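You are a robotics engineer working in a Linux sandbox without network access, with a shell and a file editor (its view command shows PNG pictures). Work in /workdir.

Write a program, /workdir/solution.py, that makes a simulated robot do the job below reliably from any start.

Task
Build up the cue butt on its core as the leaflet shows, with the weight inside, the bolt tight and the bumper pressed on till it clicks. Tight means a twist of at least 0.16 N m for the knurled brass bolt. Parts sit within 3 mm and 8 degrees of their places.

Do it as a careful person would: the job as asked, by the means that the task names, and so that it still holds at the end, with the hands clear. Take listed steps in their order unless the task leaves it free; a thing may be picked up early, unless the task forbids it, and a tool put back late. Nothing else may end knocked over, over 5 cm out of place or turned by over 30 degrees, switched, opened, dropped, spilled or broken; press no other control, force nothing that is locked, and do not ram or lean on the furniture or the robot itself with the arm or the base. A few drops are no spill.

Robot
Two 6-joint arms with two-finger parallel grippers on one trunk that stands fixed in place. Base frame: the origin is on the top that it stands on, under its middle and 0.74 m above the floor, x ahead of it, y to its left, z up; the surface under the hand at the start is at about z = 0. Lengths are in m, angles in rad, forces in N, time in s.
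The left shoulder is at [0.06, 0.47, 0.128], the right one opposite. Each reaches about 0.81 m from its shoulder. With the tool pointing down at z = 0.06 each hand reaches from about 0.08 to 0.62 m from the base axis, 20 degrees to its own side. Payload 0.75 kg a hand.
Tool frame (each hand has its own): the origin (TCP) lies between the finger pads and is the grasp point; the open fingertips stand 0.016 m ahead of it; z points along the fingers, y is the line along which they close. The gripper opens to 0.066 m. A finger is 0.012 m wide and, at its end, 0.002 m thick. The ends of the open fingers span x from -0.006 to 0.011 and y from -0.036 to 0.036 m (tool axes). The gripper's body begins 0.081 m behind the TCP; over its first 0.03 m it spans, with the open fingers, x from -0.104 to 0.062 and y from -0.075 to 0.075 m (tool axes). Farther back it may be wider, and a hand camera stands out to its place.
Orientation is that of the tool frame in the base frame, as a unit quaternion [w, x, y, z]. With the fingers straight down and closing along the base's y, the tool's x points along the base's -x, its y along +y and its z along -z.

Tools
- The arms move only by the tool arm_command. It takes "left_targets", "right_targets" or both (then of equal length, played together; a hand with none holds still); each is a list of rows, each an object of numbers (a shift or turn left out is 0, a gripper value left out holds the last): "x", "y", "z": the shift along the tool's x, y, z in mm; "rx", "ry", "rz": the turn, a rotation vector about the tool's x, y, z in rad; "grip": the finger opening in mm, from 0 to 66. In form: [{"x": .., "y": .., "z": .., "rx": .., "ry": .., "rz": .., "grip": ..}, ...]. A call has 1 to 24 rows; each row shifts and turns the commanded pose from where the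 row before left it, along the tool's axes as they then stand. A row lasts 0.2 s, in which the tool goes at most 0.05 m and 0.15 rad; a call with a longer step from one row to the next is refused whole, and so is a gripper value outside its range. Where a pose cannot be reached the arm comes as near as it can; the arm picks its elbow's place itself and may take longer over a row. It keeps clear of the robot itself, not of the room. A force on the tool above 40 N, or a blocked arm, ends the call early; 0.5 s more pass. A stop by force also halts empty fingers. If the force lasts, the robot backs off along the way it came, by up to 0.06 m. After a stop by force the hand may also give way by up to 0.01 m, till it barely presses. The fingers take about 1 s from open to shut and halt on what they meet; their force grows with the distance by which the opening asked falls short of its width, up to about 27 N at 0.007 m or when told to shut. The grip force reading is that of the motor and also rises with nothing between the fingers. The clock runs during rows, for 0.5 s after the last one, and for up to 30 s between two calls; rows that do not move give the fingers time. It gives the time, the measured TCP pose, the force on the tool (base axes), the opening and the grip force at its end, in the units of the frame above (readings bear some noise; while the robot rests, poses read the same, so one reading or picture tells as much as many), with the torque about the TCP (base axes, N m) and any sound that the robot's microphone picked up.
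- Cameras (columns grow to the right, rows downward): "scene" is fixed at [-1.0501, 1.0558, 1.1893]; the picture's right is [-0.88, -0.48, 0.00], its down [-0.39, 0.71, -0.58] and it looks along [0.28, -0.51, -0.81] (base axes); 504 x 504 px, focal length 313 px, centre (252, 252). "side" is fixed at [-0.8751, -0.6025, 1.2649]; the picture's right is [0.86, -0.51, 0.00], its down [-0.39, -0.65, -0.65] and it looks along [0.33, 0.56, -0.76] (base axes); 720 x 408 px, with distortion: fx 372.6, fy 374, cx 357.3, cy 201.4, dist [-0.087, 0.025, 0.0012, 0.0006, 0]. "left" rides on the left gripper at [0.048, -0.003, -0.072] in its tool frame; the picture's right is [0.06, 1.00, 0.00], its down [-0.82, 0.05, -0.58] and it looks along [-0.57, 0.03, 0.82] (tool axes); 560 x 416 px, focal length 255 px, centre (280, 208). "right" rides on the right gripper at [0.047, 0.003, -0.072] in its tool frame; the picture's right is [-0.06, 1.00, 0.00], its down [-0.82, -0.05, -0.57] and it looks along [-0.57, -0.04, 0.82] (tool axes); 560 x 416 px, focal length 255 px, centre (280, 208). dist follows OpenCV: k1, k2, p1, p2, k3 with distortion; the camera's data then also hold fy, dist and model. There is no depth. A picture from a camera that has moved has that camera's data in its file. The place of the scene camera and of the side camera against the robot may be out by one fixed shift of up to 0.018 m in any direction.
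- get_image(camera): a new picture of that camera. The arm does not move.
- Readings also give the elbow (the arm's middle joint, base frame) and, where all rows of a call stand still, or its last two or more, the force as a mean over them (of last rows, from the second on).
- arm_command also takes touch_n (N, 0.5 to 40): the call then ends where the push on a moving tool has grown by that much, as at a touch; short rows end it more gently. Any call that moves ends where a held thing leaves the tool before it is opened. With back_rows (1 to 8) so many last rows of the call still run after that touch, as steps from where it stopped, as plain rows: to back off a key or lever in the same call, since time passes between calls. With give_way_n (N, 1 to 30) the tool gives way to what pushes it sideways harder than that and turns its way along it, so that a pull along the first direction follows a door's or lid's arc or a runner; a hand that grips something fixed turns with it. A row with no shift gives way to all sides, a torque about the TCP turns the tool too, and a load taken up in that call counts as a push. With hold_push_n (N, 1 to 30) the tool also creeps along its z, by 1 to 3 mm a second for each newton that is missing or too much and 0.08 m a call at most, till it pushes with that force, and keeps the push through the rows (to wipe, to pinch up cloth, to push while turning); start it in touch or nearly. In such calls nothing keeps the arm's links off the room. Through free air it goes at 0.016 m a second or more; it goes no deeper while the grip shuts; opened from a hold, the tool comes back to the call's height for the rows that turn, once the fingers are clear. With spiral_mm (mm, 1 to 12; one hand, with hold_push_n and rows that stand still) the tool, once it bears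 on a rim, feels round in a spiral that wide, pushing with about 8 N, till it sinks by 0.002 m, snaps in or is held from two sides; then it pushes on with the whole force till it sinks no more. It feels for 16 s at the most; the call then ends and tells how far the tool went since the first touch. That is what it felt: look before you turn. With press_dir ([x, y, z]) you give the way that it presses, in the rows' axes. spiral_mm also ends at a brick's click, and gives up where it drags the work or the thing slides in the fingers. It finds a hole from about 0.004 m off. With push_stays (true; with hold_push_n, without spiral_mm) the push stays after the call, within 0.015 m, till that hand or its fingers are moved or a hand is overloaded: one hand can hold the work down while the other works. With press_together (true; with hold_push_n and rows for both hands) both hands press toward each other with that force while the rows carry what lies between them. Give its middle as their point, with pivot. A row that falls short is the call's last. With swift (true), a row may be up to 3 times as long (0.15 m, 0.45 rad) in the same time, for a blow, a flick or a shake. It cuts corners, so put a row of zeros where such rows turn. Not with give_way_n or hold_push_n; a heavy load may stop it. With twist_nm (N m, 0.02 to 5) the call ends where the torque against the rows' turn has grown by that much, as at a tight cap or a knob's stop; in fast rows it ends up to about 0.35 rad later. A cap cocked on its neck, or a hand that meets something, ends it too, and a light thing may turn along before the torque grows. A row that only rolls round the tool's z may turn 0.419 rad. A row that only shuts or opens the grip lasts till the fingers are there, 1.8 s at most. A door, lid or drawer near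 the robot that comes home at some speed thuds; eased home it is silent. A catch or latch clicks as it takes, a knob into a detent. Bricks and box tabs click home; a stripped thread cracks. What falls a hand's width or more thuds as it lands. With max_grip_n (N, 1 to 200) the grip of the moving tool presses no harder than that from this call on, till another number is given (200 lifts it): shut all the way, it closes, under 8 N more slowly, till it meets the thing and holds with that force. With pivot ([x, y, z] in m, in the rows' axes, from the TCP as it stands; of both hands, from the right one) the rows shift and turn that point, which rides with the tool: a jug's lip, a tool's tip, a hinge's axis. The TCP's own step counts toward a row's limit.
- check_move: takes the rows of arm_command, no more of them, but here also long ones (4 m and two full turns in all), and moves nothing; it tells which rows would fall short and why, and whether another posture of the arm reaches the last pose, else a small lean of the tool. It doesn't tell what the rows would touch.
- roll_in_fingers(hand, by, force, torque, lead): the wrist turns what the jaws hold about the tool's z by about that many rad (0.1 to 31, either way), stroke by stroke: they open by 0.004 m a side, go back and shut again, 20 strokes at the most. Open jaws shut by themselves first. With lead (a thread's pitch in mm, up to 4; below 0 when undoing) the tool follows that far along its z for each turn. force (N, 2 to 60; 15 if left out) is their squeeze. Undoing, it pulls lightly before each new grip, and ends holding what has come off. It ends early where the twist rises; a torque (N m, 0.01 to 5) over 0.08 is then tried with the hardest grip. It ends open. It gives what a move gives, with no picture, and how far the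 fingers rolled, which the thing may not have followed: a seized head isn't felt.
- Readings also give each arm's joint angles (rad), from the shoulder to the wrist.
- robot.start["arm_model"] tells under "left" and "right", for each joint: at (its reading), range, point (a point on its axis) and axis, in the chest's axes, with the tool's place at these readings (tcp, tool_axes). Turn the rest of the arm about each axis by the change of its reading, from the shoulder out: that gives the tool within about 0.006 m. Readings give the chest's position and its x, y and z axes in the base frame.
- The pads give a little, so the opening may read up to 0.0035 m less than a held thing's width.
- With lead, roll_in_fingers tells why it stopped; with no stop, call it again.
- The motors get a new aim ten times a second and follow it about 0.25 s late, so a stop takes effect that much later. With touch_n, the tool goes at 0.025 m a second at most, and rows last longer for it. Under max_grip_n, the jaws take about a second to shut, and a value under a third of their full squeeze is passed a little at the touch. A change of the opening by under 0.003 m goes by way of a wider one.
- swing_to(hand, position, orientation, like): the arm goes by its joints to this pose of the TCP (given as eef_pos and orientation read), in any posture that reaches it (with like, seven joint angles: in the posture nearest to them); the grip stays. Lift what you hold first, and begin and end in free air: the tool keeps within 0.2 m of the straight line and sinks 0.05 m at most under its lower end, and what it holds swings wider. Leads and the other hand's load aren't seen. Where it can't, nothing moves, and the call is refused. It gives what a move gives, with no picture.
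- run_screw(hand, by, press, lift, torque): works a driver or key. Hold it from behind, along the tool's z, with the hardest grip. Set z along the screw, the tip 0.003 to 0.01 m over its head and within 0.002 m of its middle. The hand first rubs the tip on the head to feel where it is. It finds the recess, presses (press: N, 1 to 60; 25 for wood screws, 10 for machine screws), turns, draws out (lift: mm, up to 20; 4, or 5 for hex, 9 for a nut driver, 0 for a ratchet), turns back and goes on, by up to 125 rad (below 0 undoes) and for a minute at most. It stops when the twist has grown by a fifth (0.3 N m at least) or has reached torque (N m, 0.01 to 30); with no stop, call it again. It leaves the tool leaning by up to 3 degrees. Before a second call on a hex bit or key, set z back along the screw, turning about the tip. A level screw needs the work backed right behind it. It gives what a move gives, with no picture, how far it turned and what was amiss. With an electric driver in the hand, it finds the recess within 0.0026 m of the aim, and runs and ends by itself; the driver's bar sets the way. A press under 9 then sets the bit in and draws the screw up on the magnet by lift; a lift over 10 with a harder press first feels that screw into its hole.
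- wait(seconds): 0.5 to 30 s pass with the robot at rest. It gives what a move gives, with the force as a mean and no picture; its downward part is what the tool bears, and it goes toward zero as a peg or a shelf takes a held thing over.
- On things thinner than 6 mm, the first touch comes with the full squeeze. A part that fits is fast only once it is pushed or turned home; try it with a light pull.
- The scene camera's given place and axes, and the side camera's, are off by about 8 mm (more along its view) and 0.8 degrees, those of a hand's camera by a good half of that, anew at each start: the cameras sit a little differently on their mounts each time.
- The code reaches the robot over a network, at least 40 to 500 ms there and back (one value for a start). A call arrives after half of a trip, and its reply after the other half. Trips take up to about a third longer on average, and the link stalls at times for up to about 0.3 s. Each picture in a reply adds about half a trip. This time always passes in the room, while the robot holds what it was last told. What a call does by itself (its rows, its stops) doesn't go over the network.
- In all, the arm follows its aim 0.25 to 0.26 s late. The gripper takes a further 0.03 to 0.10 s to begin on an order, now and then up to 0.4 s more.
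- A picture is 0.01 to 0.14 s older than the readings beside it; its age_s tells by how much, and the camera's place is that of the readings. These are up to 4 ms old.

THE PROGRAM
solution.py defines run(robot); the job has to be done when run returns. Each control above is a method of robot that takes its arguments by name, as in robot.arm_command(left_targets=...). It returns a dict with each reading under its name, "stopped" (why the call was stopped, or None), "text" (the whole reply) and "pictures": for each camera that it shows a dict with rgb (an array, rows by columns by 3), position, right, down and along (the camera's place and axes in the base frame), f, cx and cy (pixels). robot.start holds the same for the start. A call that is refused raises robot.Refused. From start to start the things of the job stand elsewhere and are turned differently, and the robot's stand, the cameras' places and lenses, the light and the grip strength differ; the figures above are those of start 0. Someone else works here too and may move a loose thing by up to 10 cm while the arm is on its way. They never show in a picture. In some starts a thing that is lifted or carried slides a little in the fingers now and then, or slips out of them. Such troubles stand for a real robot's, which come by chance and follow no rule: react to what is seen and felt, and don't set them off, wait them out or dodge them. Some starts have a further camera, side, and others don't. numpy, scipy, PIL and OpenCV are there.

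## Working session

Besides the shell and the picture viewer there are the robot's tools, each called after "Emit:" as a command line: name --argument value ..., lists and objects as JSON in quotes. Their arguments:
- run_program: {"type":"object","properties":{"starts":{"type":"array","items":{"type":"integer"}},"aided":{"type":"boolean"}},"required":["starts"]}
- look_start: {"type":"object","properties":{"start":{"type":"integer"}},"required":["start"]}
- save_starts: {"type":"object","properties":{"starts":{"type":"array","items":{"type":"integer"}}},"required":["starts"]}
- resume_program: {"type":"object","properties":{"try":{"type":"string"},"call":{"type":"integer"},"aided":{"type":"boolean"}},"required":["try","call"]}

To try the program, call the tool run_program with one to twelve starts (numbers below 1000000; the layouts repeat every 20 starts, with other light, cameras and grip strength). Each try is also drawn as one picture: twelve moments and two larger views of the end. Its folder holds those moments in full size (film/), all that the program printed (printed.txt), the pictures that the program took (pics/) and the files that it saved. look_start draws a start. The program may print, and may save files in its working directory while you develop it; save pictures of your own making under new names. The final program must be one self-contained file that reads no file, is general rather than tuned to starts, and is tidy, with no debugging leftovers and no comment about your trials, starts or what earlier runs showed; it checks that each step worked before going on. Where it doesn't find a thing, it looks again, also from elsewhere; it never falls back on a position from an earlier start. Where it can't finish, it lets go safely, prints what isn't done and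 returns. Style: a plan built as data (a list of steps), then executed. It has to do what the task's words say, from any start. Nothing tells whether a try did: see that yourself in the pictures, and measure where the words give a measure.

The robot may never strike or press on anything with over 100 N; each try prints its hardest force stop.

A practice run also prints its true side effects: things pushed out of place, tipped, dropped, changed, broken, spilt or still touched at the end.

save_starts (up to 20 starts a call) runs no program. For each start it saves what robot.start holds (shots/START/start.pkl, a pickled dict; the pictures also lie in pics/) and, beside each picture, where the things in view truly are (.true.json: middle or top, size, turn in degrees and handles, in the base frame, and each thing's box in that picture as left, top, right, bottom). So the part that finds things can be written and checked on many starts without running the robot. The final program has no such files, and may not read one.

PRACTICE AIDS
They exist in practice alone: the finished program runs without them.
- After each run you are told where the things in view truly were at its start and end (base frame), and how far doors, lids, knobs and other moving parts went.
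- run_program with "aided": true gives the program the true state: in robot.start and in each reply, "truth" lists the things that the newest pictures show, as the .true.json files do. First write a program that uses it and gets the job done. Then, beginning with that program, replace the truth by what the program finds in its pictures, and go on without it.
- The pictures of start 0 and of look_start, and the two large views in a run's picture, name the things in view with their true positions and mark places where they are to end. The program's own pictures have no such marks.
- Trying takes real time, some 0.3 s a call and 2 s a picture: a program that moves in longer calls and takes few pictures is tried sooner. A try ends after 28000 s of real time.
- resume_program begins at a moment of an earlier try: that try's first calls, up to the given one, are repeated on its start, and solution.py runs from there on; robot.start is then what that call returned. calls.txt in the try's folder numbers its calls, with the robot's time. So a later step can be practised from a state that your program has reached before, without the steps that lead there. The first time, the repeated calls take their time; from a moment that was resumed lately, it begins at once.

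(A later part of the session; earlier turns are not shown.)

View /workdir/v/a.png

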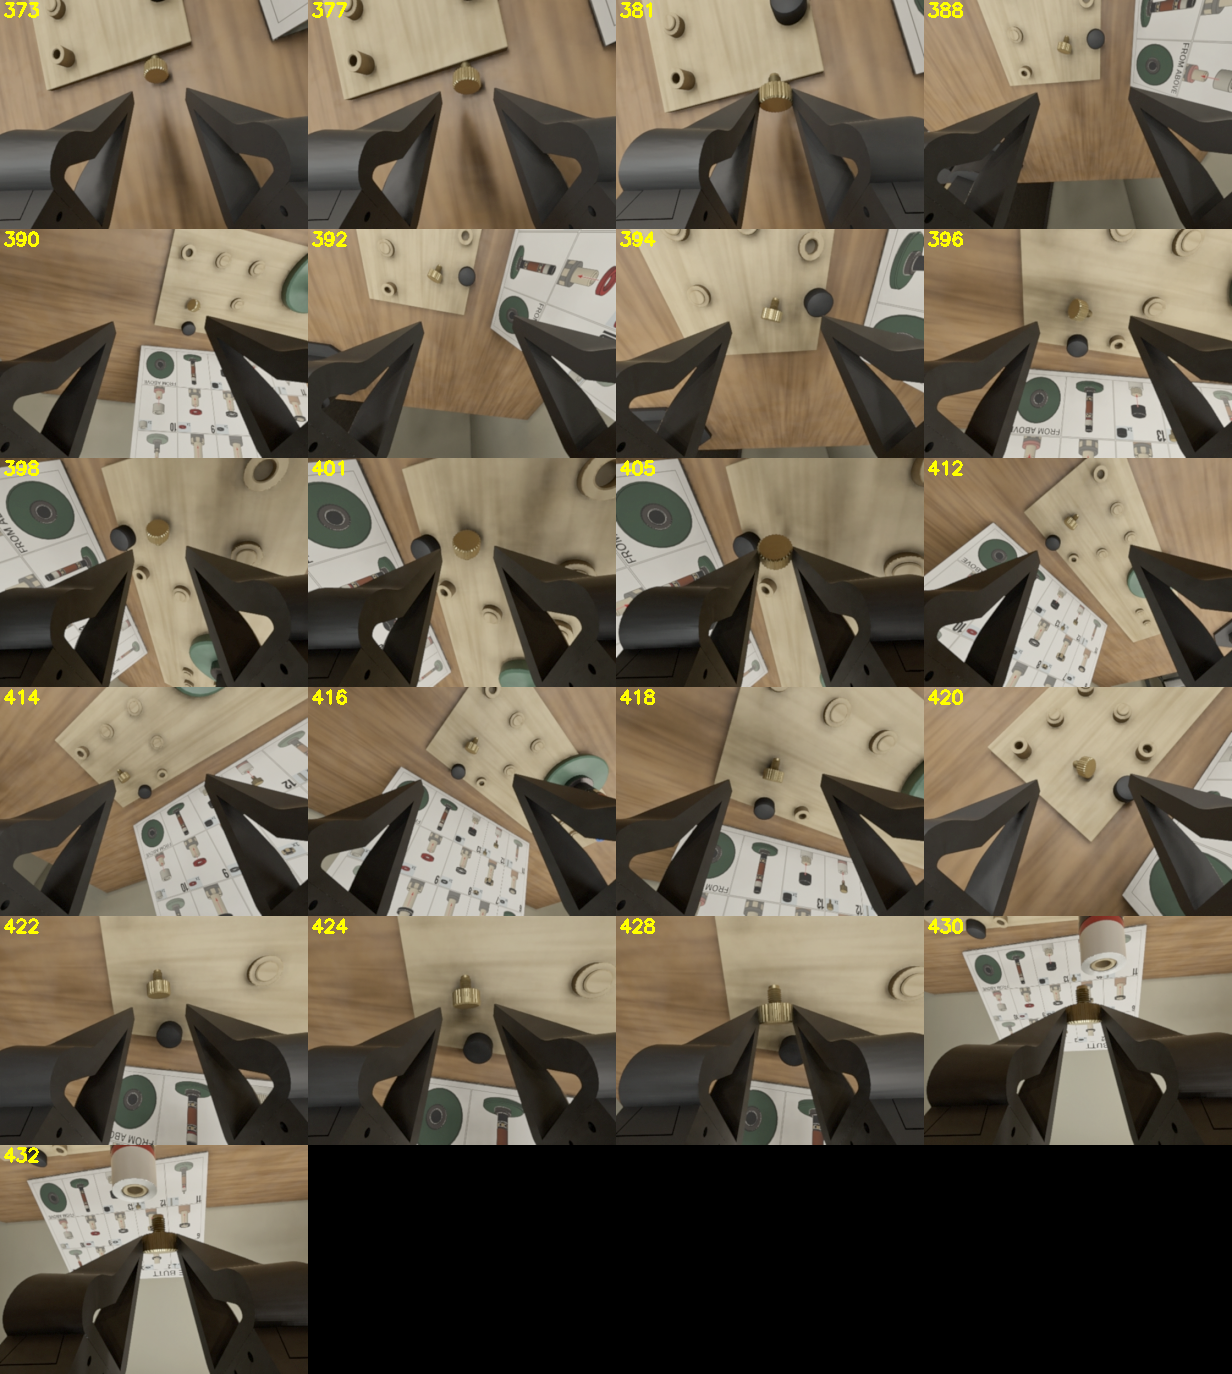

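View /workdir/v/b.png

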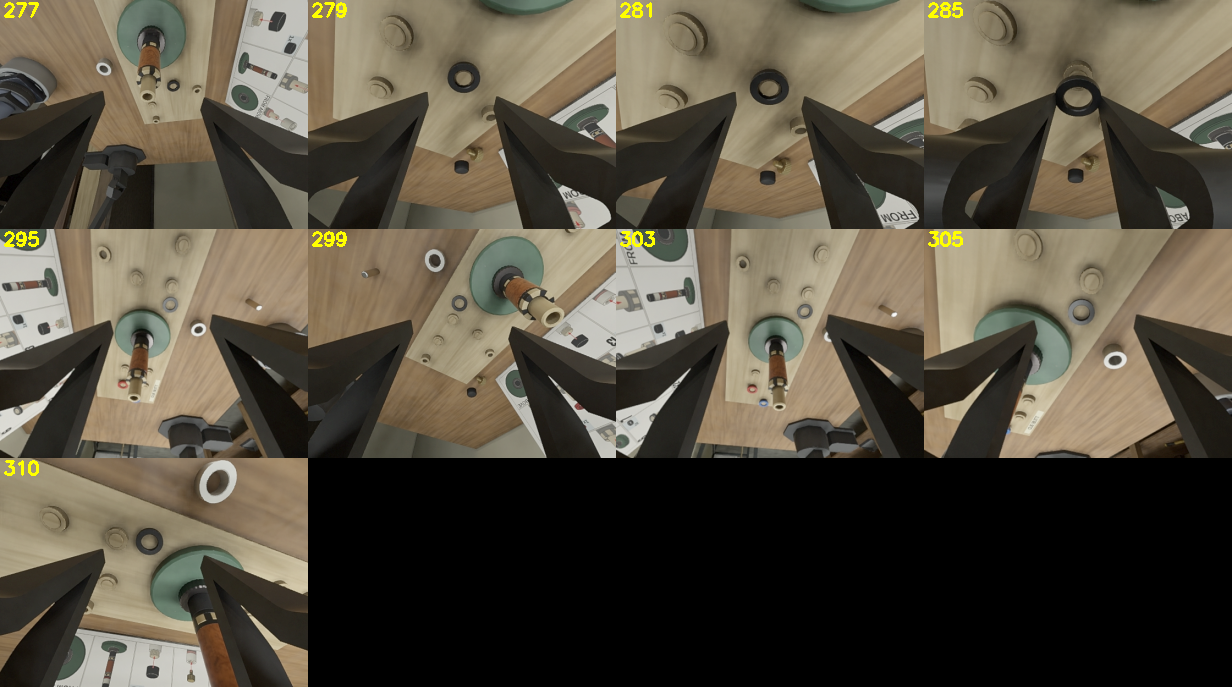

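Emit:
run_program --starts '[120,122,125,129,131,132,135,139,144,141,157,150]' --aided false

```text
start 120: the program ran to its end; ended at 1385 s after 557 calls; force stops 0; side effects: none; picture: runs/028_start120/film.png
truly, at the start (base frame, m): butt core holder middle [0.197, -0.026, 0.092], turned -95.0 degrees; black ring middle [0.225, 0.096, 0.02], turned -91.0 degrees; checked ring middle [0.226, 0.159, 0.021], turned -91.0 degrees; black ring middle [0.29, 0.095, 0.02], turned -91.0 degrees; brown burl sleeve middle [0.097, 0.152, 0.025], turned -20.0 degrees; black ring middle [0.221, -0.134, 0.02], turned -91.0 degrees; checked ring middle [0.22, -0.197, 0.021], turned -91.0 degrees; black ring middle [0.286, -0.135, 0.02], turned -91.0 degrees; red ring middle [0.291, 0.158, 0.02], turned -91.0 degrees; white butt cap middle [0.43, -0.309, 0.01], turned 106.0 degrees; steel balance weight middle [0.288, -0.001, 0.029], turned -99.0 degrees; knurled brass bolt middle [0.341, -0.121, 0.022], turned 49.0 degrees; rubber bumper middle [0.294, -0.185, 0.018], turned -103.0 degrees; cue butt board middle [0.273, -0.02, 0.013], turned -91.0 degrees; blue ring middle [0.247, 0.222, 0.02], turned -91.0 degrees; cue butt leaflet middle [0.54, -0.04, 0.133], turned -90.0 degrees
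truly, at the end (base frame, m): butt core holder middle [0.196, -0.027, 0.092], turned -95.0 degrees; black ring middle [0.196, -0.027, 0.135], turned 33.0 degrees; checked ring middle [0.196, -0.027, 0.142], turned 20.0 degrees; black ring middle [0.196, -0.027, 0.148], turned 109.0 degrees; brown burl sleeve middle [0.196, -0.027, 0.108], turned 6.0 degrees; black ring middle [0.196, -0.027, 0.08], turned -134.0 degrees; checked ring middle [0.196, -0.027, 0.074], turned 95.0 degrees; black ring middle [0.196, -0.027, 0.067], turned 42.0 degrees; red ring middle [0.196, -0.027, 0.153], turned 160.0 degrees; white butt cap middle [0.196, -0.027, 0.166], turned 166.0 degrees; steel balance weight middle [0.197, -0.027, 0.139], turned -150.0 degrees; knurled brass bolt middle [0.196, -0.027, 0.175], turned -71.0 degrees; rubber bumper middle [0.196, -0.027, 0.185], turned 80.0 degrees; blue ring middle [0.247, 0.221, 0.02], turned -91.0 degrees
Done.

start 122: the program ran to its end; ended at 1729 s after 590 calls; force stops 0; side effects: none; picture: runs/028_start122/film.png
truly, at the start (base frame, m): butt core holder middle [0.303, 0.04, 0.092], turned -90.0 degrees; black ring middle [0.268, 0.155, 0.02], turned -90.0 degrees; checked ring middle [0.268, 0.218, 0.021], turned -90.0 degrees; black ring middle [0.333, 0.155, 0.02], turned -90.0 degrees; brown burl sleeve middle [0.338, 0.379, 0.025], turned -156.0 degrees; black ring middle [0.268, -0.075, 0.02], turned -90.0 degrees; checked ring middle [0.268, -0.138, 0.021], turned -90.0 degrees; black ring middle [0.333, -0.075, 0.02], turned -90.0 degrees; red ring middle [0.333, 0.218, 0.02], turned -90.0 degrees; white butt cap middle [0.407, 0.011, 0.019], turned -1.0 degrees; steel balance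 weight middle [0.421, 0.235, 0.02], turned 113.0 degrees; knurled brass bolt middle [0.391, -0.241, 0.013], turned -85.0 degrees; rubber bumper middle [0.161, 0.07, 0.009], turned 70.0 degrees; blue ring middle [0.288, 0.281, 0.02], turned -90.0 degrees; cue butt board middle [0.318, 0.04, 0.013], turned -90.0 degrees; cue butt leaflet middle [0.604, 0.026, 0.133], turned -84.0 degrees
truly, at the end (base frame, m): butt core holder middle [0.302, 0.042, 0.092], turned -90.0 degrees; black ring middle [0.302, 0.041, 0.067], turned 18.0 degrees; checked ring middle [0.302, 0.041, 0.074], turned -46.0 degrees; black ring middle [0.302, 0.041, 0.08], turned -64.0 degrees; brown burl sleeve middle [0.302, 0.041, 0.108], turned -55.0 degrees; black ring middle [0.302, 0.042, 0.135], turned 147.0 degrees; checked ring middle [0.302, 0.042, 0.142], turned 42.0 degrees; black ring middle [0.302, 0.042, 0.148], turned 149.0 degrees; red ring middle [0.302, 0.042, 0.153], turned -13.0 degrees; white butt cap middle [0.302, 0.042, 0.166], turned 117.0 degrees; steel balance weight middle [0.302, 0.042, 0.139], turned 13.0 degrees; knurled brass bolt middle [0.302, 0.042, 0.175], turned -133.0 degrees; rubber bumper middle [0.302, 0.042, 0.185], turned 147.0 degrees; blue ring middle [0.288, 0.281, 0.02], turned -90.0 degrees
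Done.

start 125: the program ran to its end; ended at 1230 s after 526 calls; force stops 0; side effects: none; picture: runs/028_start125/film.png
truly, at the start (base frame, m): butt core holder middle [0.21, -0.003, 0.092], turned -90.0 degrees; brown burl sleeve middle [0.138, 0.251, 0.034], turned 30.0 degrees; black ring middle [0.175, -0.118, 0.02], turned -90.0 degrees; checked ring middle [0.174, -0.181, 0.021], turned -90.0 degrees; black ring middle [0.24, -0.118, 0.02], turned -90.0 degrees; white butt cap middle [0.185, -0.348, 0.01], turned -52.0 degrees; steel balance weight middle [0.263, -0.309, 0.02], turned 35.0 degrees; knurled brass bolt middle [0.1, -0.136, 0.013], turned 178.0 degrees; rubber bumper middle [0.304, -0.378, 0.009], turned -45.0 degrees
truly, at the end (base frame, m): butt core holder middle [0.21, -0.005, 0.092], turned -91.0 degrees; black ring middle [0.21, -0.005, 0.067], turned -127.0 degrees; checked ring middle [0.21, -0.005, 0.074], turned -178.0 degrees; black ring middle [0.21, -0.005, 0.08], turned 29.0 degrees; brown burl sleeve middle [0.21, -0.005, 0.108], turned 173.0 degrees; black ring middle [0.21, -0.005, 0.135], turned 173.0 degrees; checked ring middle [0.209, -0.005, 0.142], turned 164.0 degrees; black ring middle [0.21, -0.005, 0.148], turned -105.0 degrees; red ring middle [0.21, -0.005, 0.153], turned -156.0 degrees; white butt cap middle [0.209, -0.005, 0.166], turned 107.0 degrees; knurled brass bolt middle [0.21, -0.005, 0.175], turned 76.0 degrees; rubber bumper middle [0.21, -0.005, 0.185], turned 49.0 degrees
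Done.

start 129: the program ran to its end; ended at 1591 s after 620 calls; force stops 0; side effects: none; picture: runs/028_start129/film.png
truly, at the start (base frame, m): butt core holder middle [0.153, 0.09, 0.092], turned -90.0 degrees; checked ring middle [0.118, 0.268, 0.021], turned -90.0 degrees; brown burl sleeve middle [0.017, 0.109, 0.025], turned 1.0 degrees; black ring middle [0.118, -0.025, 0.02], turned -90.0 degrees; checked ring middle [0.118, -0.088, 0.021], turned -90.0 degrees; black ring middle [0.183, -0.025, 0.02], turned -90.0 degrees; white butt cap middle [0.137, -0.245, 0.01], turned -66.0 degrees; knurled brass bolt middle [0.245, 0.081, 0.022], turned 108.0 degrees; rubber bumper middle [0.029, -0.192, 0.009], turned -105.0 degrees; cue butt leaflet middle [0.422, -0.024, 0.133], turned -89.0 degrees; cue butt board middle [0.168, 0.09, 0.013], turned -90.0 degrees
truly, at the end (base frame, m): butt core holder middle [0.152, 0.09, 0.092], turned -91.0 degrees; black ring middle [0.152, 0.09, 0.08], turned -113.0 degrees; checked ring middle [0.152, 0.09, 0.142], turned -34.0 degrees; brown burl sleeve middle [0.152, 0.09, 0.108], turned -33.0 degrees; black ring middle [0.152, 0.09, 0.135], turned -107.0 degrees; checked ring middle [0.152, 0.09, 0.074], turned 103.0 degrees; black ring middle [0.152, 0.09, 0.148], turned -163.0 degrees; red ring middle [0.151, 0.09, 0.153], turned -9.0 degrees; white butt cap middle [0.151, 0.09, 0.166], turned -173.0 degrees; knurled brass bolt middle [0.152, 0.09, 0.175], turned 157.0 degrees; rubber bumper middle [0.152, 0.09, 0.185], turned 127.0 degrees; blue ring middle [0.138, 0.331, 0.02], turned -90.0 degrees
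Done.

start 131: the program ran to its end; ended at 1347 s after 538 calls; force stops 0; side effects: none; picture: runs/028_start131/film.png
truly, at the start (base frame, m): butt core holder middle [0.197, 0.027, 0.092], turned -90.0 degrees; black ring middle [0.168, 0.155, 0.02], turned -90.0 degrees; checked ring middle [0.168, 0.218, 0.021], turned -90.0 degrees; black ring middle [0.233, 0.155, 0.02], turned -90.0 degrees; brown burl sleeve middle [0.297, 0.153, 0.034], turned 8.0 degrees; black ring middle [0.168, -0.075, 0.02], turned -90.0 degrees; checked ring middle [0.168, -0.138, 0.021], turned -90.0 degrees; black ring middle [0.233, -0.075, 0.02], turned -90.0 degrees; red ring middle [0.233, 0.218, 0.02], turned -90.0 degrees; white butt cap middle [0.006, -0.138, 0.01], turned 35.0 degrees; steel balance weight middle [0.269, -0.166, 0.029], turned 60.0 degrees; knurled brass bolt middle [0.226, -0.279, 0.013], turned 57.0 degrees; rubber bumper middle [0.324, -0.05, 0.014], turned 133.0 degrees; cue butt leaflet middle [0.49, 0.075, 0.133], turned -86.0 degrees; cue butt board middle [0.218, 0.04, 0.013], turned -90.0 degrees; blue ring middle [0.188, 0.281, 0.02], turned -90.0 degrees
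truly, at the end (base frame, m): butt core holder middle [0.195, 0.028, 0.092], turned -92.0 degrees; black ring middle [0.194, 0.028, 0.135], turned -7.0 degrees; checked ring middle [0.194, 0.028, 0.142], turned -169.0 degrees; black ring middle [0.195, 0.028, 0.148], turned -80.0 degrees; brown burl sleeve middle [0.194, 0.028, 0.108], turned 58.0 degrees; black ring middle [0.195, 0.028, 0.067], turned 94.0 degrees; checked ring middle [0.194, 0.028, 0.074], turned 112.0 degrees; black ring middle [0.194, 0.028, 0.08], turned -72.0 degrees; red ring middle [0.194, 0.028, 0.153], turned 124.0 degrees; white butt cap middle [0.194, 0.028, 0.166], turned 84.0 degrees; steel balance weight middle [0.195, 0.029, 0.139], turned -14.0 degrees; knurled brass bolt middle [0.195, 0.028, 0.175], turned 112.0 degrees; rubber bumper middle [0.195, 0.028, 0.185], turned 164.0 degrees; blue ring middle [0.188, 0.281, 0.02], turned -90.0 degrees
Done.

start 132: the program ran to its end; ended at 1464 s after 557 calls; force stops 0; side effects: none; picture: runs/028_start132/film.png
truly, at the start (base frame, m): butt core holder middle [0.253, 0.04, 0.092], turned -90.0 degrees; black ring middle [0.218, 0.155, 0.02], turned -90.0 degrees; checked ring middle [0.218, 0.218, 0.021], turned -90.0 degrees; black ring middle [0.283, 0.155, 0.02], turned -90.0 degrees; brown burl sleeve middle [0.104, 0.161, 0.025], turned 124.0 degrees; black ring middle [0.218, -0.075, 0.02], turned -90.0 degrees; checked ring middle [0.218, -0.138, 0.021], turned -90.0 degrees; black ring middle [0.283, -0.075, 0.02], turned -90.0 degrees; red ring middle [0.283, 0.218, 0.02], turned -90.0 degrees; white butt cap middle [0.102, -0.249, 0.01], turned 9.0 degrees; steel balance weight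 middle [0.388, 0.167, 0.02], turned 176.0 degrees; knurled brass bolt middle [0.356, -0.151, 0.022], turned 5.0 degrees; rubber bumper middle [0.268, -0.278, 0.009], turned -102.0 degrees; cue butt board middle [0.268, 0.04, 0.013], turned -90.0 degrees; cue butt leaflet middle [0.539, -0.052, 0.133], turned -92.0 degrees; blue ring middle [0.238, 0.281, 0.02], turned -90.0 degrees
truly, at the end (base frame, m): butt core holder middle [0.253, 0.041, 0.092], turned -91.0 degrees; black ring middle [0.254, 0.041, 0.067], turned 133.0 degrees; checked ring middle [0.253, 0.041, 0.074], turned 6.0 degrees; black ring middle [0.253, 0.041, 0.08], turned 91.0 degrees; brown burl sleeve middle [0.253, 0.041, 0.108], turned -78.0 degrees; black ring middle [0.253, 0.041, 0.135], turned -93.0 degrees; checked ring middle [0.253, 0.041, 0.142], turned 65.0 degrees; black ring middle [0.253, 0.041, 0.148], turned 44.0 degrees; red ring middle [0.253, 0.041, 0.153], turned -151.0 degrees; white butt cap middle [0.253, 0.041, 0.166], turned -132.0 degrees; knurled brass bolt middle [0.253, 0.041, 0.175], turned -144.0 degrees; rubber bumper middle [0.253, 0.041, 0.185], turned 114.0 degrees; blue ring middle [0.238, 0.281, 0.02], turned -90.0 degrees
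Setback (slide part 9, a cap, onto the core): the cap is no longer where it was
Done.

start 135: the program ran to its end; ended at 1613 s after 648 calls; force stops 0; side effects: none; picture: runs/028_start135/film.png
truly, at the start (base frame, m): butt core holder middle [0.303, 0.04, 0.092], turned -90.0 degrees; black ring middle [0.268, 0.155, 0.02], turned -90.0 degrees; checked ring middle [0.268, 0.218, 0.021], turned -90.0 degrees; black ring middle [0.333, 0.155, 0.02], turned -90.0 degrees; brown burl sleeve middle [0.544, 0.319, 0.025], turned -159.0 degrees; black ring middle [0.268, -0.075, 0.02], turned -90.0 degrees; checked ring middle [0.268, -0.138, 0.021], turned -90.0 degrees; black ring middle [0.333, -0.075, 0.02], turned -90.0 degrees; red ring middle [0.333, 0.218, 0.02], turned -90.0 degrees; white butt cap middle [0.421, 0.117, 0.016], turned -180.0 degrees; steel balance weight middle [0.378, -0.048, 0.029], turned -105.0 degrees; knurled brass bolt middle [0.245, -0.276, 0.013], turned -179.0 degrees; rubber bumper middle [0.15, -0.008, 0.009], turned -167.0 degrees; blue ring middle [0.288, 0.281, 0.02], turned -90.0 degrees; cue butt board middle [0.318, 0.04, 0.013], turned -90.0 degrees; cue butt leaflet middle [0.597, 0.035, 0.133], turned -82.0 degrees
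truly, at the end (base frame, m): butt core holder middle [0.298, 0.039, 0.092], turned -94.0 degrees; black ring middle [0.298, 0.039, 0.08], turned -8.0 degrees; checked ring middle [0.298, 0.039, 0.074], turned 156.0 degrees; black ring middle [0.298, 0.039, 0.067], turned 109.0 degrees; brown burl sleeve middle [0.298, 0.039, 0.108], turned -95.0 degrees; black ring middle [0.298, 0.039, 0.135], turned 176.0 degrees; checked ring middle [0.298, 0.039, 0.142], turned 39.0 degrees; black ring middle [0.298, 0.039, 0.148], turned 99.0 degrees; red ring middle [0.298, 0.039, 0.153], turned -116.0 degrees; white butt cap middle [0.298, 0.039, 0.166], turned 22.0 degrees; steel balance weight middle [0.298, 0.039, 0.139], turned -63.0 degrees; knurled brass bolt middle [0.298, 0.039, 0.175], turned 110.0 degrees; rubber bumper middle [0.298, 0.039, 0.185], turned 2.0 degrees; blue ring middle [0.288, 0.281, 0.02], turned -90.0 degrees
Setback (press the bumper on): the bumper did not click
Setback (press the bumper on): the bumper did not click
Done.

start 139: the program ran to its end; ended at 1335 s after 502 calls; force stops 0; side effects: none; picture: runs/028_start139/film.png
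truly, at the start (base frame, m): butt core holder middle [0.203, -0.01, 0.092], turned -90.0 degrees; black ring middle [0.168, 0.105, 0.02], turned -90.0 degrees; checked ring middle [0.168, 0.168, 0.021], turned -90.0 degrees; black ring middle [0.233, 0.105, 0.02], turned -90.0 degrees; brown burl sleeve middle [0.347, 0.154, 0.016], turned 97.0 degrees; black ring middle [0.168, -0.125, 0.02], turned -90.0 degrees; checked ring middle [0.168, -0.188, 0.021], turned -90.0 degrees; black ring middle [0.233, -0.125, 0.02], turned -90.0 degrees; red ring middle [0.233, 0.168, 0.02], turned -90.0 degrees; white butt cap middle [0.351, -0.319, 0.01], turned 14.0 degrees; steel balance weight middle [0.302, -0.195, 0.029], turned 29.0 degrees; knurled brass bolt middle [0.32, -0.093, 0.013], turned -55.0 degrees; rubber bumper middle [0.085, -0.025, 0.009], turned 63.0 degrees; cue butt leaflet middle [0.472, 0.009, 0.133], turned -94.0 degrees; cue butt board middle [0.218, -0.01, 0.013], turned -90.0 degrees
truly, at the end (base frame, m): butt core holder middle [0.203, -0.011, 0.092], turned -91.0 degrees; black ring middle [0.204, -0.012, 0.135], turned -48.0 degrees; checked ring middle [0.203, -0.012, 0.142], turned 112.0 degrees; black ring middle [0.203, -0.012, 0.148], turned 51.0 degrees; brown burl sleeve middle [0.203, -0.012, 0.108], turned -174.0 degrees; black ring middle [0.203, -0.012, 0.067], turned -107.0 degrees; checked ring middle [0.203, -0.011, 0.074], turned -36.0 degrees; black ring middle [0.203, -0.011, 0.08], turned -98.0 degrees; red ring middle [0.203, -0.012, 0.153], turned 132.0 degrees; white butt cap middle [0.203, -0.012, 0.166], turned 30.0 degrees; steel balance weight middle [0.204, -0.012, 0.139], turned -79.0 degrees; knurled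 brass bolt middle [0.203, -0.011, 0.175], turned -154.0 degrees; rubber bumper middle [0.203, -0.011, 0.185], turned -70.0 degrees
Done.

start 144: the program ran to its end; ended at 1626 s after 701 calls; force stops 0; side effects: none; picture: runs/028_start144/film.png
truly, at the start (base frame, m): butt core holder middle [0.203, -0.01, 0.092], turned -90.0 degrees; black ring middle [0.233, 0.105, 0.02], turned -90.0 degrees; brown burl sleeve middle [0.056, 0.099, 0.025], turned 73.0 degrees; black ring middle [0.168, -0.125, 0.02], turned -90.0 degrees; checked ring middle [0.168, -0.188, 0.021], turned -90.0 degrees; black ring middle [0.233, -0.125, 0.02], turned -90.0 degrees; white butt cap middle [0.323, -0.238, 0.015], turned -116.0 degrees; steel balance weight middle [0.261, -0.351, 0.02], turned 107.0 degrees; knurled brass bolt middle [0.302, -0.33, 0.013], turned -142.0 degrees; rubber bumper middle [0.353, -0.039, 0.011], turned 40.0 degrees; cue butt leaflet middle [0.466, 0.107, 0.133], turned -91.0 degrees; cue butt board middle [0.218, -0.01, 0.013], turned -90.0 degrees; blue ring middle [0.188, 0.231, 0.02], turned -90.0 degrees
truly, at the end (base frame, m): butt core holder middle [0.204, -0.011, 0.092], turned -90.0 degrees; black ring middle [0.204, -0.012, 0.135], turned -36.0 degrees; checked ring middle [0.204, -0.012, 0.142], turned -36.0 degrees; black ring middle [0.203, -0.012, 0.148], turned 67.0 degrees; brown burl sleeve middle [0.204, -0.011, 0.108], turned 90.0 degrees; black ring middle [0.203, -0.012, 0.08], turned -130.0 degrees; checked ring middle [0.204, -0.012, 0.074], turned 105.0 degrees; black ring middle [0.204, -0.012, 0.067], turned -105.0 degrees; red ring middle [0.204, -0.012, 0.153], turned -66.0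 degrees; white butt cap middle [0.203, -0.011, 0.166], turned -131.0 degrees; steel balance weight middle [0.204, -0.011, 0.139], turned -83.0 degrees; knurled brass bolt middle [0.204, -0.011, 0.175], turned 55.0 degrees; rubber bumper middle [0.204, -0.011, 0.185], turned -23.0 degrees; blue ring middle [0.188, 0.231, 0.02], turned -90.0 degrees
Setback (press the bumper on): the bumper keeps meeting the edge of the core
Done.

start 141: the program ran to its end; ended at 1307 s after 533 calls; force stops 0; side effects: none; picture: runs/028_start141/film.png
truly, at the start (base frame, m): butt core holder middle [0.187, -0.072, 0.092], turned -98.0 degrees; black ring middle [0.118, 0.055, 0.02], turned -90.0 degrees; checked ring middle [0.118, 0.118, 0.021], turned -90.0 degrees; black ring middle [0.183, 0.055, 0.02], turned -90.0 degrees; brown burl sleeve middle [0.239, 0.249, 0.025], turned 24.0 degrees; black ring middle [0.118, -0.175, 0.02], turned -90.0 degrees; checked ring middle [0.118, -0.238, 0.021], turned -90.0 degrees; black ring middle [0.183, -0.175, 0.02], turned -90.0 degrees; red ring middle [0.183, 0.118, 0.02], turned -90.0 degrees; white butt cap middle [0.276, 0.032, 0.015], turned -68.0 degrees; steel balance weight middle [0.291, 0.082, 0.02], turned -81.0 degrees; knurled brass bolt middle [0.171, -0.263, 0.022], turned -158.0 degrees; rubber bumper middle [0.06, -0.091, 0.014], turned 3.0 degrees; cue butt leaflet middle [0.44, 0.034, 0.133], turned -95.0 degrees; cue butt board middle [0.168, -0.06, 0.013], turned -90.0 degrees
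truly, at the end (base frame, m): butt core holder middle [0.187, -0.072, 0.092], turned -98.0 degrees; black ring middle [0.187, -0.072, 0.135], turned 150.0 degrees; checked ring middle [0.187, -0.072, 0.142], turned 18.0 degrees; black ring middle [0.187, -0.072, 0.148], turned 168.0 degrees; brown burl sleeve middle [0.187, -0.072, 0.108], turned -104.0 degrees; black ring middle [0.187, -0.072, 0.067], turned -89.0 degrees; checked ring middle [0.187, -0.072, 0.074], turned 121.0 degrees; black ring middle [0.187, -0.073, 0.08], turned 178.0 degrees; red ring middle [0.187, -0.072, 0.153], turned -15.0 degrees; white butt cap middle [0.187, -0.072, 0.166], turned 151.0 degrees; steel balance weight middle [0.187, -0.072, 0.139], turned 35.0 degrees; knurled brass bolt middle [0.187, -0.072, 0.175], turned 164.0 degrees; rubber bumper middle [0.187, -0.072, 0.185], turned 94.0 degrees
Done.

start 157: the program ran to its end; ended at 1720 s after 620 calls; force stops 0; side effects: none; picture: runs/028_start157/film.png
truly, at the start (base frame, m): butt core holder middle [0.203, -0.01, 0.092], turned -90.0 degrees; black ring middle [0.168, 0.105, 0.02], turned -90.0 degrees; checked ring middle [0.168, 0.168, 0.021], turned -90.0 degrees; black ring middle [0.233, 0.105, 0.02], turned -90.0 degrees; brown burl sleeve middle [0.284, 0.328, 0.025], turned 114.0 degrees; black ring middle [0.168, -0.125, 0.02], turned -90.0 degrees; checked ring middle [0.168, -0.188, 0.021], turned -90.0 degrees; black ring middle [0.233, -0.125, 0.02], turned -90.0 degrees; red ring middle [0.233, 0.168, 0.02], turned -90.0 degrees; white butt cap middle [0.061, -0.13, 0.01], turned -100.0 degrees; steel balance weight middle [0.149, -0.09, 0.029], turned 80.0 degrees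; knurled brass bolt middle [0.218, -0.317, 0.013], turned 58.0 degrees; rubber bumper middle [0.329, 0.036, 0.013], turned 103.0 degrees; cue butt leaflet middle [0.492, 0.045, 0.133], turned -96.0 degrees; cue butt board middle [0.218, -0.01, 0.013], turned -90.0 degrees; blue ring middle [0.188, 0.231, 0.02], turned -90.0 degrees
truly, at the end (base frame, m): butt core holder middle [0.203, -0.009, 0.092], turned -89.0 degrees; black ring middle [0.203, -0.009, 0.135], turned 57.0 degrees; checked ring middle [0.203, -0.009, 0.142], turned 6.0 degrees; black ring middle [0.203, -0.009, 0.148], turned 77.0 degrees; brown burl sleeve middle [0.204, -0.009, 0.108], turned -142.0 degrees; black ring middle [0.203, -0.009, 0.067], turned 175.0 degrees; checked ring middle [0.203, -0.009, 0.074], turned 150.0 degrees; black ring middle [0.203, -0.009, 0.08], turned -175.0 degrees; red ring middle [0.203, -0.009, 0.153], turned -40.0 degrees; white butt cap middle [0.203, -0.009, 0.166], turned -45.0 degrees; steel balance weight middle [0.203, -0.009, 0.139], turned -42.0 degrees; knurled brass bolt middle [0.203, -0.009, 0.175], turned 21.0 degrees; rubber bumper middle [0.203, -0.009, 0.185], turned -46.0 degrees; blue ring middle [0.188, 0.231, 0.02], turned -90.0 degrees
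Setback (slide part 9, a cap, onto the core): the cap is no longer where it was
Done.

start 150: the program ran to its end; ended at 1341 s after 544 calls; force stops 0; side effects: none; picture: runs/028_start150/film.png
truly, at the start (base frame, m): butt core holder middle [0.262, 0.053, 0.092], turned 168.0 degrees; black ring middle [0.268, 0.159, 0.02], turned -90.0 degrees; checked ring middle [0.268, 0.222, 0.021], turned -90.0 degrees; black ring middle [0.333, 0.159, 0.02], turned -90.0 degrees; brown burl sleeve middle [0.402, 0.009, 0.034], turned -145.0 degrees; black ring middle [0.269, -0.071, 0.02], turned -90.0 degrees; checked ring middle [0.269, -0.134, 0.021], turned -90.0 degrees; black ring middle [0.334, -0.071, 0.02], turned -90.0 degrees; red ring middle [0.333, 0.222, 0.02], turned -90.0 degrees; white butt cap middle [0.409, -0.214, 0.019], turned 12.0 degrees; steel balance weight middle [0.366, -0.27, 0.02], turned 95.0 degrees; knurled brass bolt middle [0.375, -0.239, 0.01], turned 33.0 degrees; rubber bumper middle [0.396, -0.162, 0.018], turned 178.0 degrees; cue butt board middle [0.318, 0.044, 0.013], turned -90.0 degrees; cue butt leaflet middle [0.558, -0.028, 0.133], turned -85.0 degrees; blue ring middle [0.288, 0.285, 0.02], turned -90.0 degrees
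truly, at the end (base frame, m): butt core holder middle [0.262, 0.054, 0.092], turned 168.0 degrees; black ring middle [0.262, 0.054, 0.067], turned 80.0 degrees; checked ring middle [0.262, 0.054, 0.074], turned 75.0 degrees; black ring middle [0.262, 0.054, 0.08], turned 110.0 degrees; brown burl sleeve middle [0.262, 0.053, 0.108], turned 103.0 degrees; black ring middle [0.262, 0.054, 0.148], turned 161.0 degrees; checked ring middle [0.262, 0.053, 0.142], turned 28.0 degrees; black ring middle [0.262, 0.053, 0.135], turned 148.0 degrees; red ring middle [0.262, 0.054, 0.153], turned -109.0 degrees; white butt cap middle [0.262, 0.054, 0.166], turned -1.0 degrees; steel balance weight middle [0.262, 0.054, 0.139], turned -115.0 degrees; knurled brass bolt middle [0.262, 0.054, 0.175], turned 146.0 degrees; rubber bumper middle [0.262, 0.054, 0.185], turned -120.0 degrees; blue ring middle [0.288, 0.285, 0.02], turned -90.0 degrees
Done.
```

```bash
cd /workdir && cmp solution.py final_a.py && wc -l solution.py && python tools/t72.py 028 120:.196:-.027 122:.302:.041 125:.21:-.004 129:.152:.09 131:.196:.028 132:.253:.041 135:.3:.039 139:.203:-.011 144:.203:-.011 141:.187:-.072 157:.203:-.009 150:.262:.054; ls -la v/a.png; cat tools/t72.py
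```

```text
2131 solution.py
120 1 8
122 2 8
125 1 8
129 1 8
131 1 8
132 2 8
135 2 8
139 1 8
144 1 8
141 2 8
157 2 8
150 1 11
-rw-r--r-- 1 agent agent 1996566 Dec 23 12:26 v/a.png
# t72.py RUN start:x:y[:z0] ... : bore, bolt and end crops from the program's own pictures
import sys,glob,json,os,cv2,numpy as np
run=sys.argv[1]; cols=[]
def crop(f,c,p,size,out):
    d=p-np.array(c['position']); z=d@c['along']; u=c['f']*(d@c['right'])/z+c['cx']; v=c['f']*(d@c['down'])/z+c['cy']
    w,h=[int(s*c['f']/z) for s in size]; im=cv2.getRectSubPix(cv2.imread(f[:-5]+'.png'),(w,h),(float(u),float(v)))
    return (255*(cv2.resize(im,out,interpolation=cv2.INTER_CUBIC)/255)**.7).astype(np.uint8)
for a in sys.argv[2:]:
    n,x,y,*z=a.split(':'); top=np.array([float(x),float(y),.174-(.009 if z else 0)])
    F=sorted(glob.glob(f'runs/{run}_start{n}/pics/*.json'),key=lambda f:int(os.path.basename(f).split('_')[0])); C=[json.load(open(f)) for f in F]
    D=[np.array(c['position'])-top for c in C]
    bore=[i for i,d in enumerate(D) if .125<np.linalg.norm(d)<.16 and np.hypot(*d[:2])<.25*d[2] and -d@C[i]['along']>.8*np.linalg.norm(d) and 'scene' not in F[i]]
    # the strokes' pictures: a long run of pictures from nearly one place, close over the top
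    near=[i for i,d in enumerate(D) if i>(bore[0] if bore else 0) and .09<d[2]<.135 and .035<np.hypot(*d[:2])<.062]
    st=[i for i in near if all(i-k in near and np.linalg.norm(D[i]-D[i-k])<.012 for k in range(1,5))]
    bore=[i for i in bore if not st or i<st[0]]; ims=[crop(F[bore[-1]],C[bore[-1]],top,(.05,.05),(190,190)) if bore else np.zeros((190,190,3),np.uint8)]
    ims.append(crop(F[st[-1]],C[st[-1]],top+[0,0,.005],(.06,.06),(190,190)) if st else np.zeros((190,190,3),np.uint8))
    ims.append(crop(F[-1],C[-1],top-[0,0,.035],(.13,.17),(190,250)))
    col=np.vstack(ims); cv2.putText(col,n,(3,16),0,.6,(0,255,255),2); cols.append(col); print(n,len(bore),len(st)+4)
cols+=[0*cols[0]]*(-len(cols)%6); cv2.imwrite('v/a.png',np.vstack([np.hstack(cols[i:i+6]) for i in range(0,len(cols),6)]))
```

View /workdir/v/a.png

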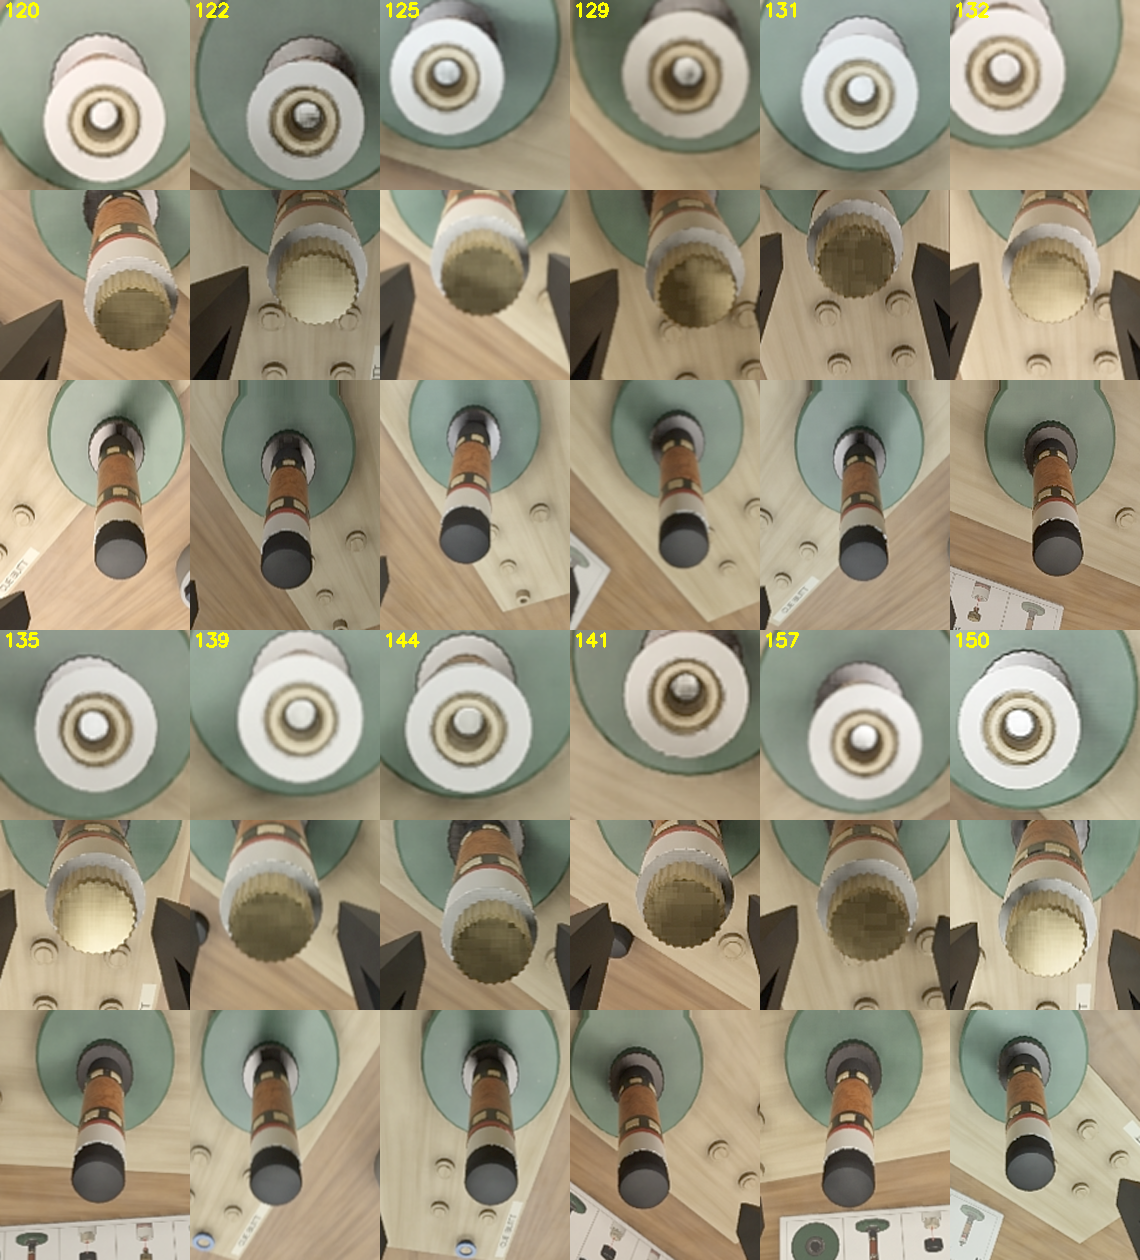

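```bash
cd /workdir && for r in runs/027_start* runs/028_start*; do echo "== $r: $(tr '\n' '|' < $r/printed.txt | cut -c1-700)"; done; echo; grep -nE "open\(|imwrite|imread|truth|pickle|np\.load|np\.save" solution.py | head; python -c "import ast;ast.parse(open('solution.py').read());print('parses')"
```

```text
== runs/027_start101: Done.|
== runs/027_start103: Done.|
== runs/027_start104: Setback (press the bumper on): the bumper keeps meeting the edge of the core|Done.|
== runs/027_start106: Done.|
== runs/027_start107: Done.|
== runs/027_start108: Done.|
== runs/027_start110: Setback (stand the bolt in the core): the right arm stopped short (stopped in row 8 (right hand): the held thing left the tool; the comman|Setback (stand the bolt in the core): the right arm stopped short (stopped in row 11 (right hand): the held thing left the tool; the comma|Done.|
== runs/027_start113: Done.|
== runs/027_start114: Done.|
== runs/027_start116: Done.|
== runs/027_start117: Done.|
== runs/027_start118: Setback (slide part 7, a black ring, onto the core): the left arm stopped short (stopped in row 12 (left hand): the held thing left the tool; the command|Done.|
== runs/028_start120: Done.|
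== runs/028_start122: Done.|
== runs/028_start125: Done.|
== runs/028_start129: Done.|
== runs/028_start131: Done.|
== runs/028_start132: Setback (slide part 9, a cap, onto the core): the cap is no longer where it was|Done.|
== runs/028_start135: Setback (press the bumper on): the bumper did not click|Setback (press the bumper on): the bumper did not click|Done.|
== runs/028_start139: Done.|
== runs/028_start141: Done.|
== runs/028_start144: Setback (press the bumper on): the bumper keeps meeting the edge of the core|Done.|
== runs/028_start150: Done.|
== runs/028_start157: Setback (slide part 9, a cap, onto the core): the cap is no longer where it was|Done.|

parses
```

```bash
cd /workdir && tail -n 60 runs/028_start135/calls.txt | cut -c1-200; cat tools/t73.py
```

```text
589 1504.0 s arm_command
590 1506.2 s arm_command
591 1508.5 s arm_command
592 1508.7 s get_image
593 1511.2 s arm_command
594 1511.4 s get_image
595 1513.9 s arm_command
596 1516.4 s arm_command
597 1519.3 s arm_command
598 1520.6 s arm_command
599 1521.5 s swing_to
600 1522.3 s swing_to
601 1522.5 s get_image
602 1525.7 s arm_command
603 1525.9 s get_image
604 1528.9 s arm_command
605 1529.0 s get_image
606 1532.0 s arm_command
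607 1534.3 s arm_command
608 1536.7 s arm_command
609 1539.0 s arm_command
610 1541.3 s arm_command
611 1543.6 s arm_command
612 1545.9 s arm_command
613 1546.1 s get_image
614 1548.6 s arm_command
615 1550.9 s arm_command
616 1553.2 s arm_command
617 1553.3 s get_image
618 1555.8 s arm_command
619 1556.0 s get_image
620 1558.5 s arm_command
621 1561.0 s arm_command
622 1563.9 s arm_command
623 1565.2 s arm_command
624 1566.1 s swing_to
625 1567.0 s swing_to
626 1567.2 s get_image
627 1570.8 s arm_command
628 1570.9 s get_image
629 1573.8 s arm_command
630 1573.9 s get_image
631 1576.8 s arm_command
632 1579.1 s arm_command
633 1581.4 s arm_command
634 1583.7 s arm_command
635 1585.9 s arm_command
636 1588.2 s arm_command
637 1588.4 s get_image
638 1591.1 s arm_command
639 1591.2 s get_image
640 1593.5 s arm_command
641 1596.0 s arm_command
642 1598.9 s arm_command
643 1600.8 s arm_command
644 1602.2 s arm_command
645 1605.4 s arm_command
646 1605.6 s get_image
647 1611.5 s arm_command
648 1612.5 s arm_command
# t73.py run_start first last : the program's pictures between two calls
import sys,glob,os,cv2,numpy as np
d='runs/'+sys.argv[1]; calls=[int(l.split()[0]) for l in open(d+'/calls.txt') if 'get_image' in l]
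F=sorted(glob.glob(d+'/pics/*.png'),key=lambda f:int(os.path.basename(f).split('_')[0])); F=F[len(F)-len(calls):]
ims=[]
for n,f in zip(calls,F):
    if int(sys.argv[2])<=n<=int(sys.argv[3]):
        im=cv2.resize(cv2.imread(f),None,fx=.55,fy=.55,interpolation=cv2.INTER_AREA); im=(255*(im/255)**.75).astype(np.uint8); cv2.putText(im,str(n),(3,16),0,.6,(0,255,255),2); ims.append(im)
ims+=[0*ims[0]]*(-len(ims)%4); cv2.imwrite(sys.argv[4] if len(sys.argv)>4 else 'v/a.png',np.vstack([np.hstack(ims[i:i+4]) for i in range(0,len(ims),4)])); print(len(F),len(calls),len(ims))
```

```bash
cd /workdir && python tools/t73.py 028_start135 580 648 v/b.png
```

```text
161 161 20
```

View /workdir/v/b.png

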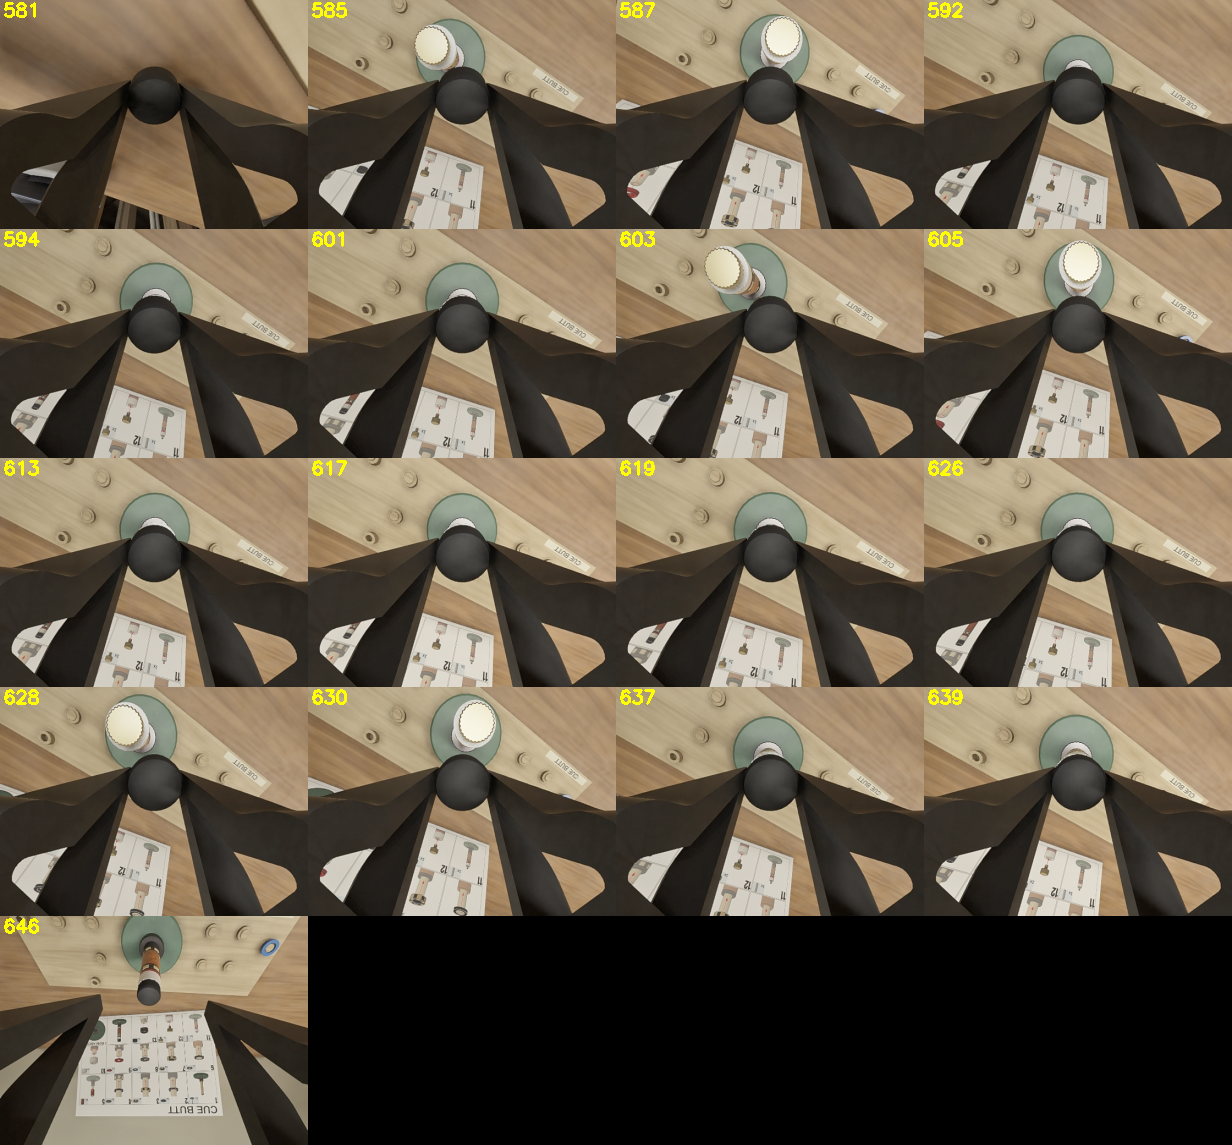

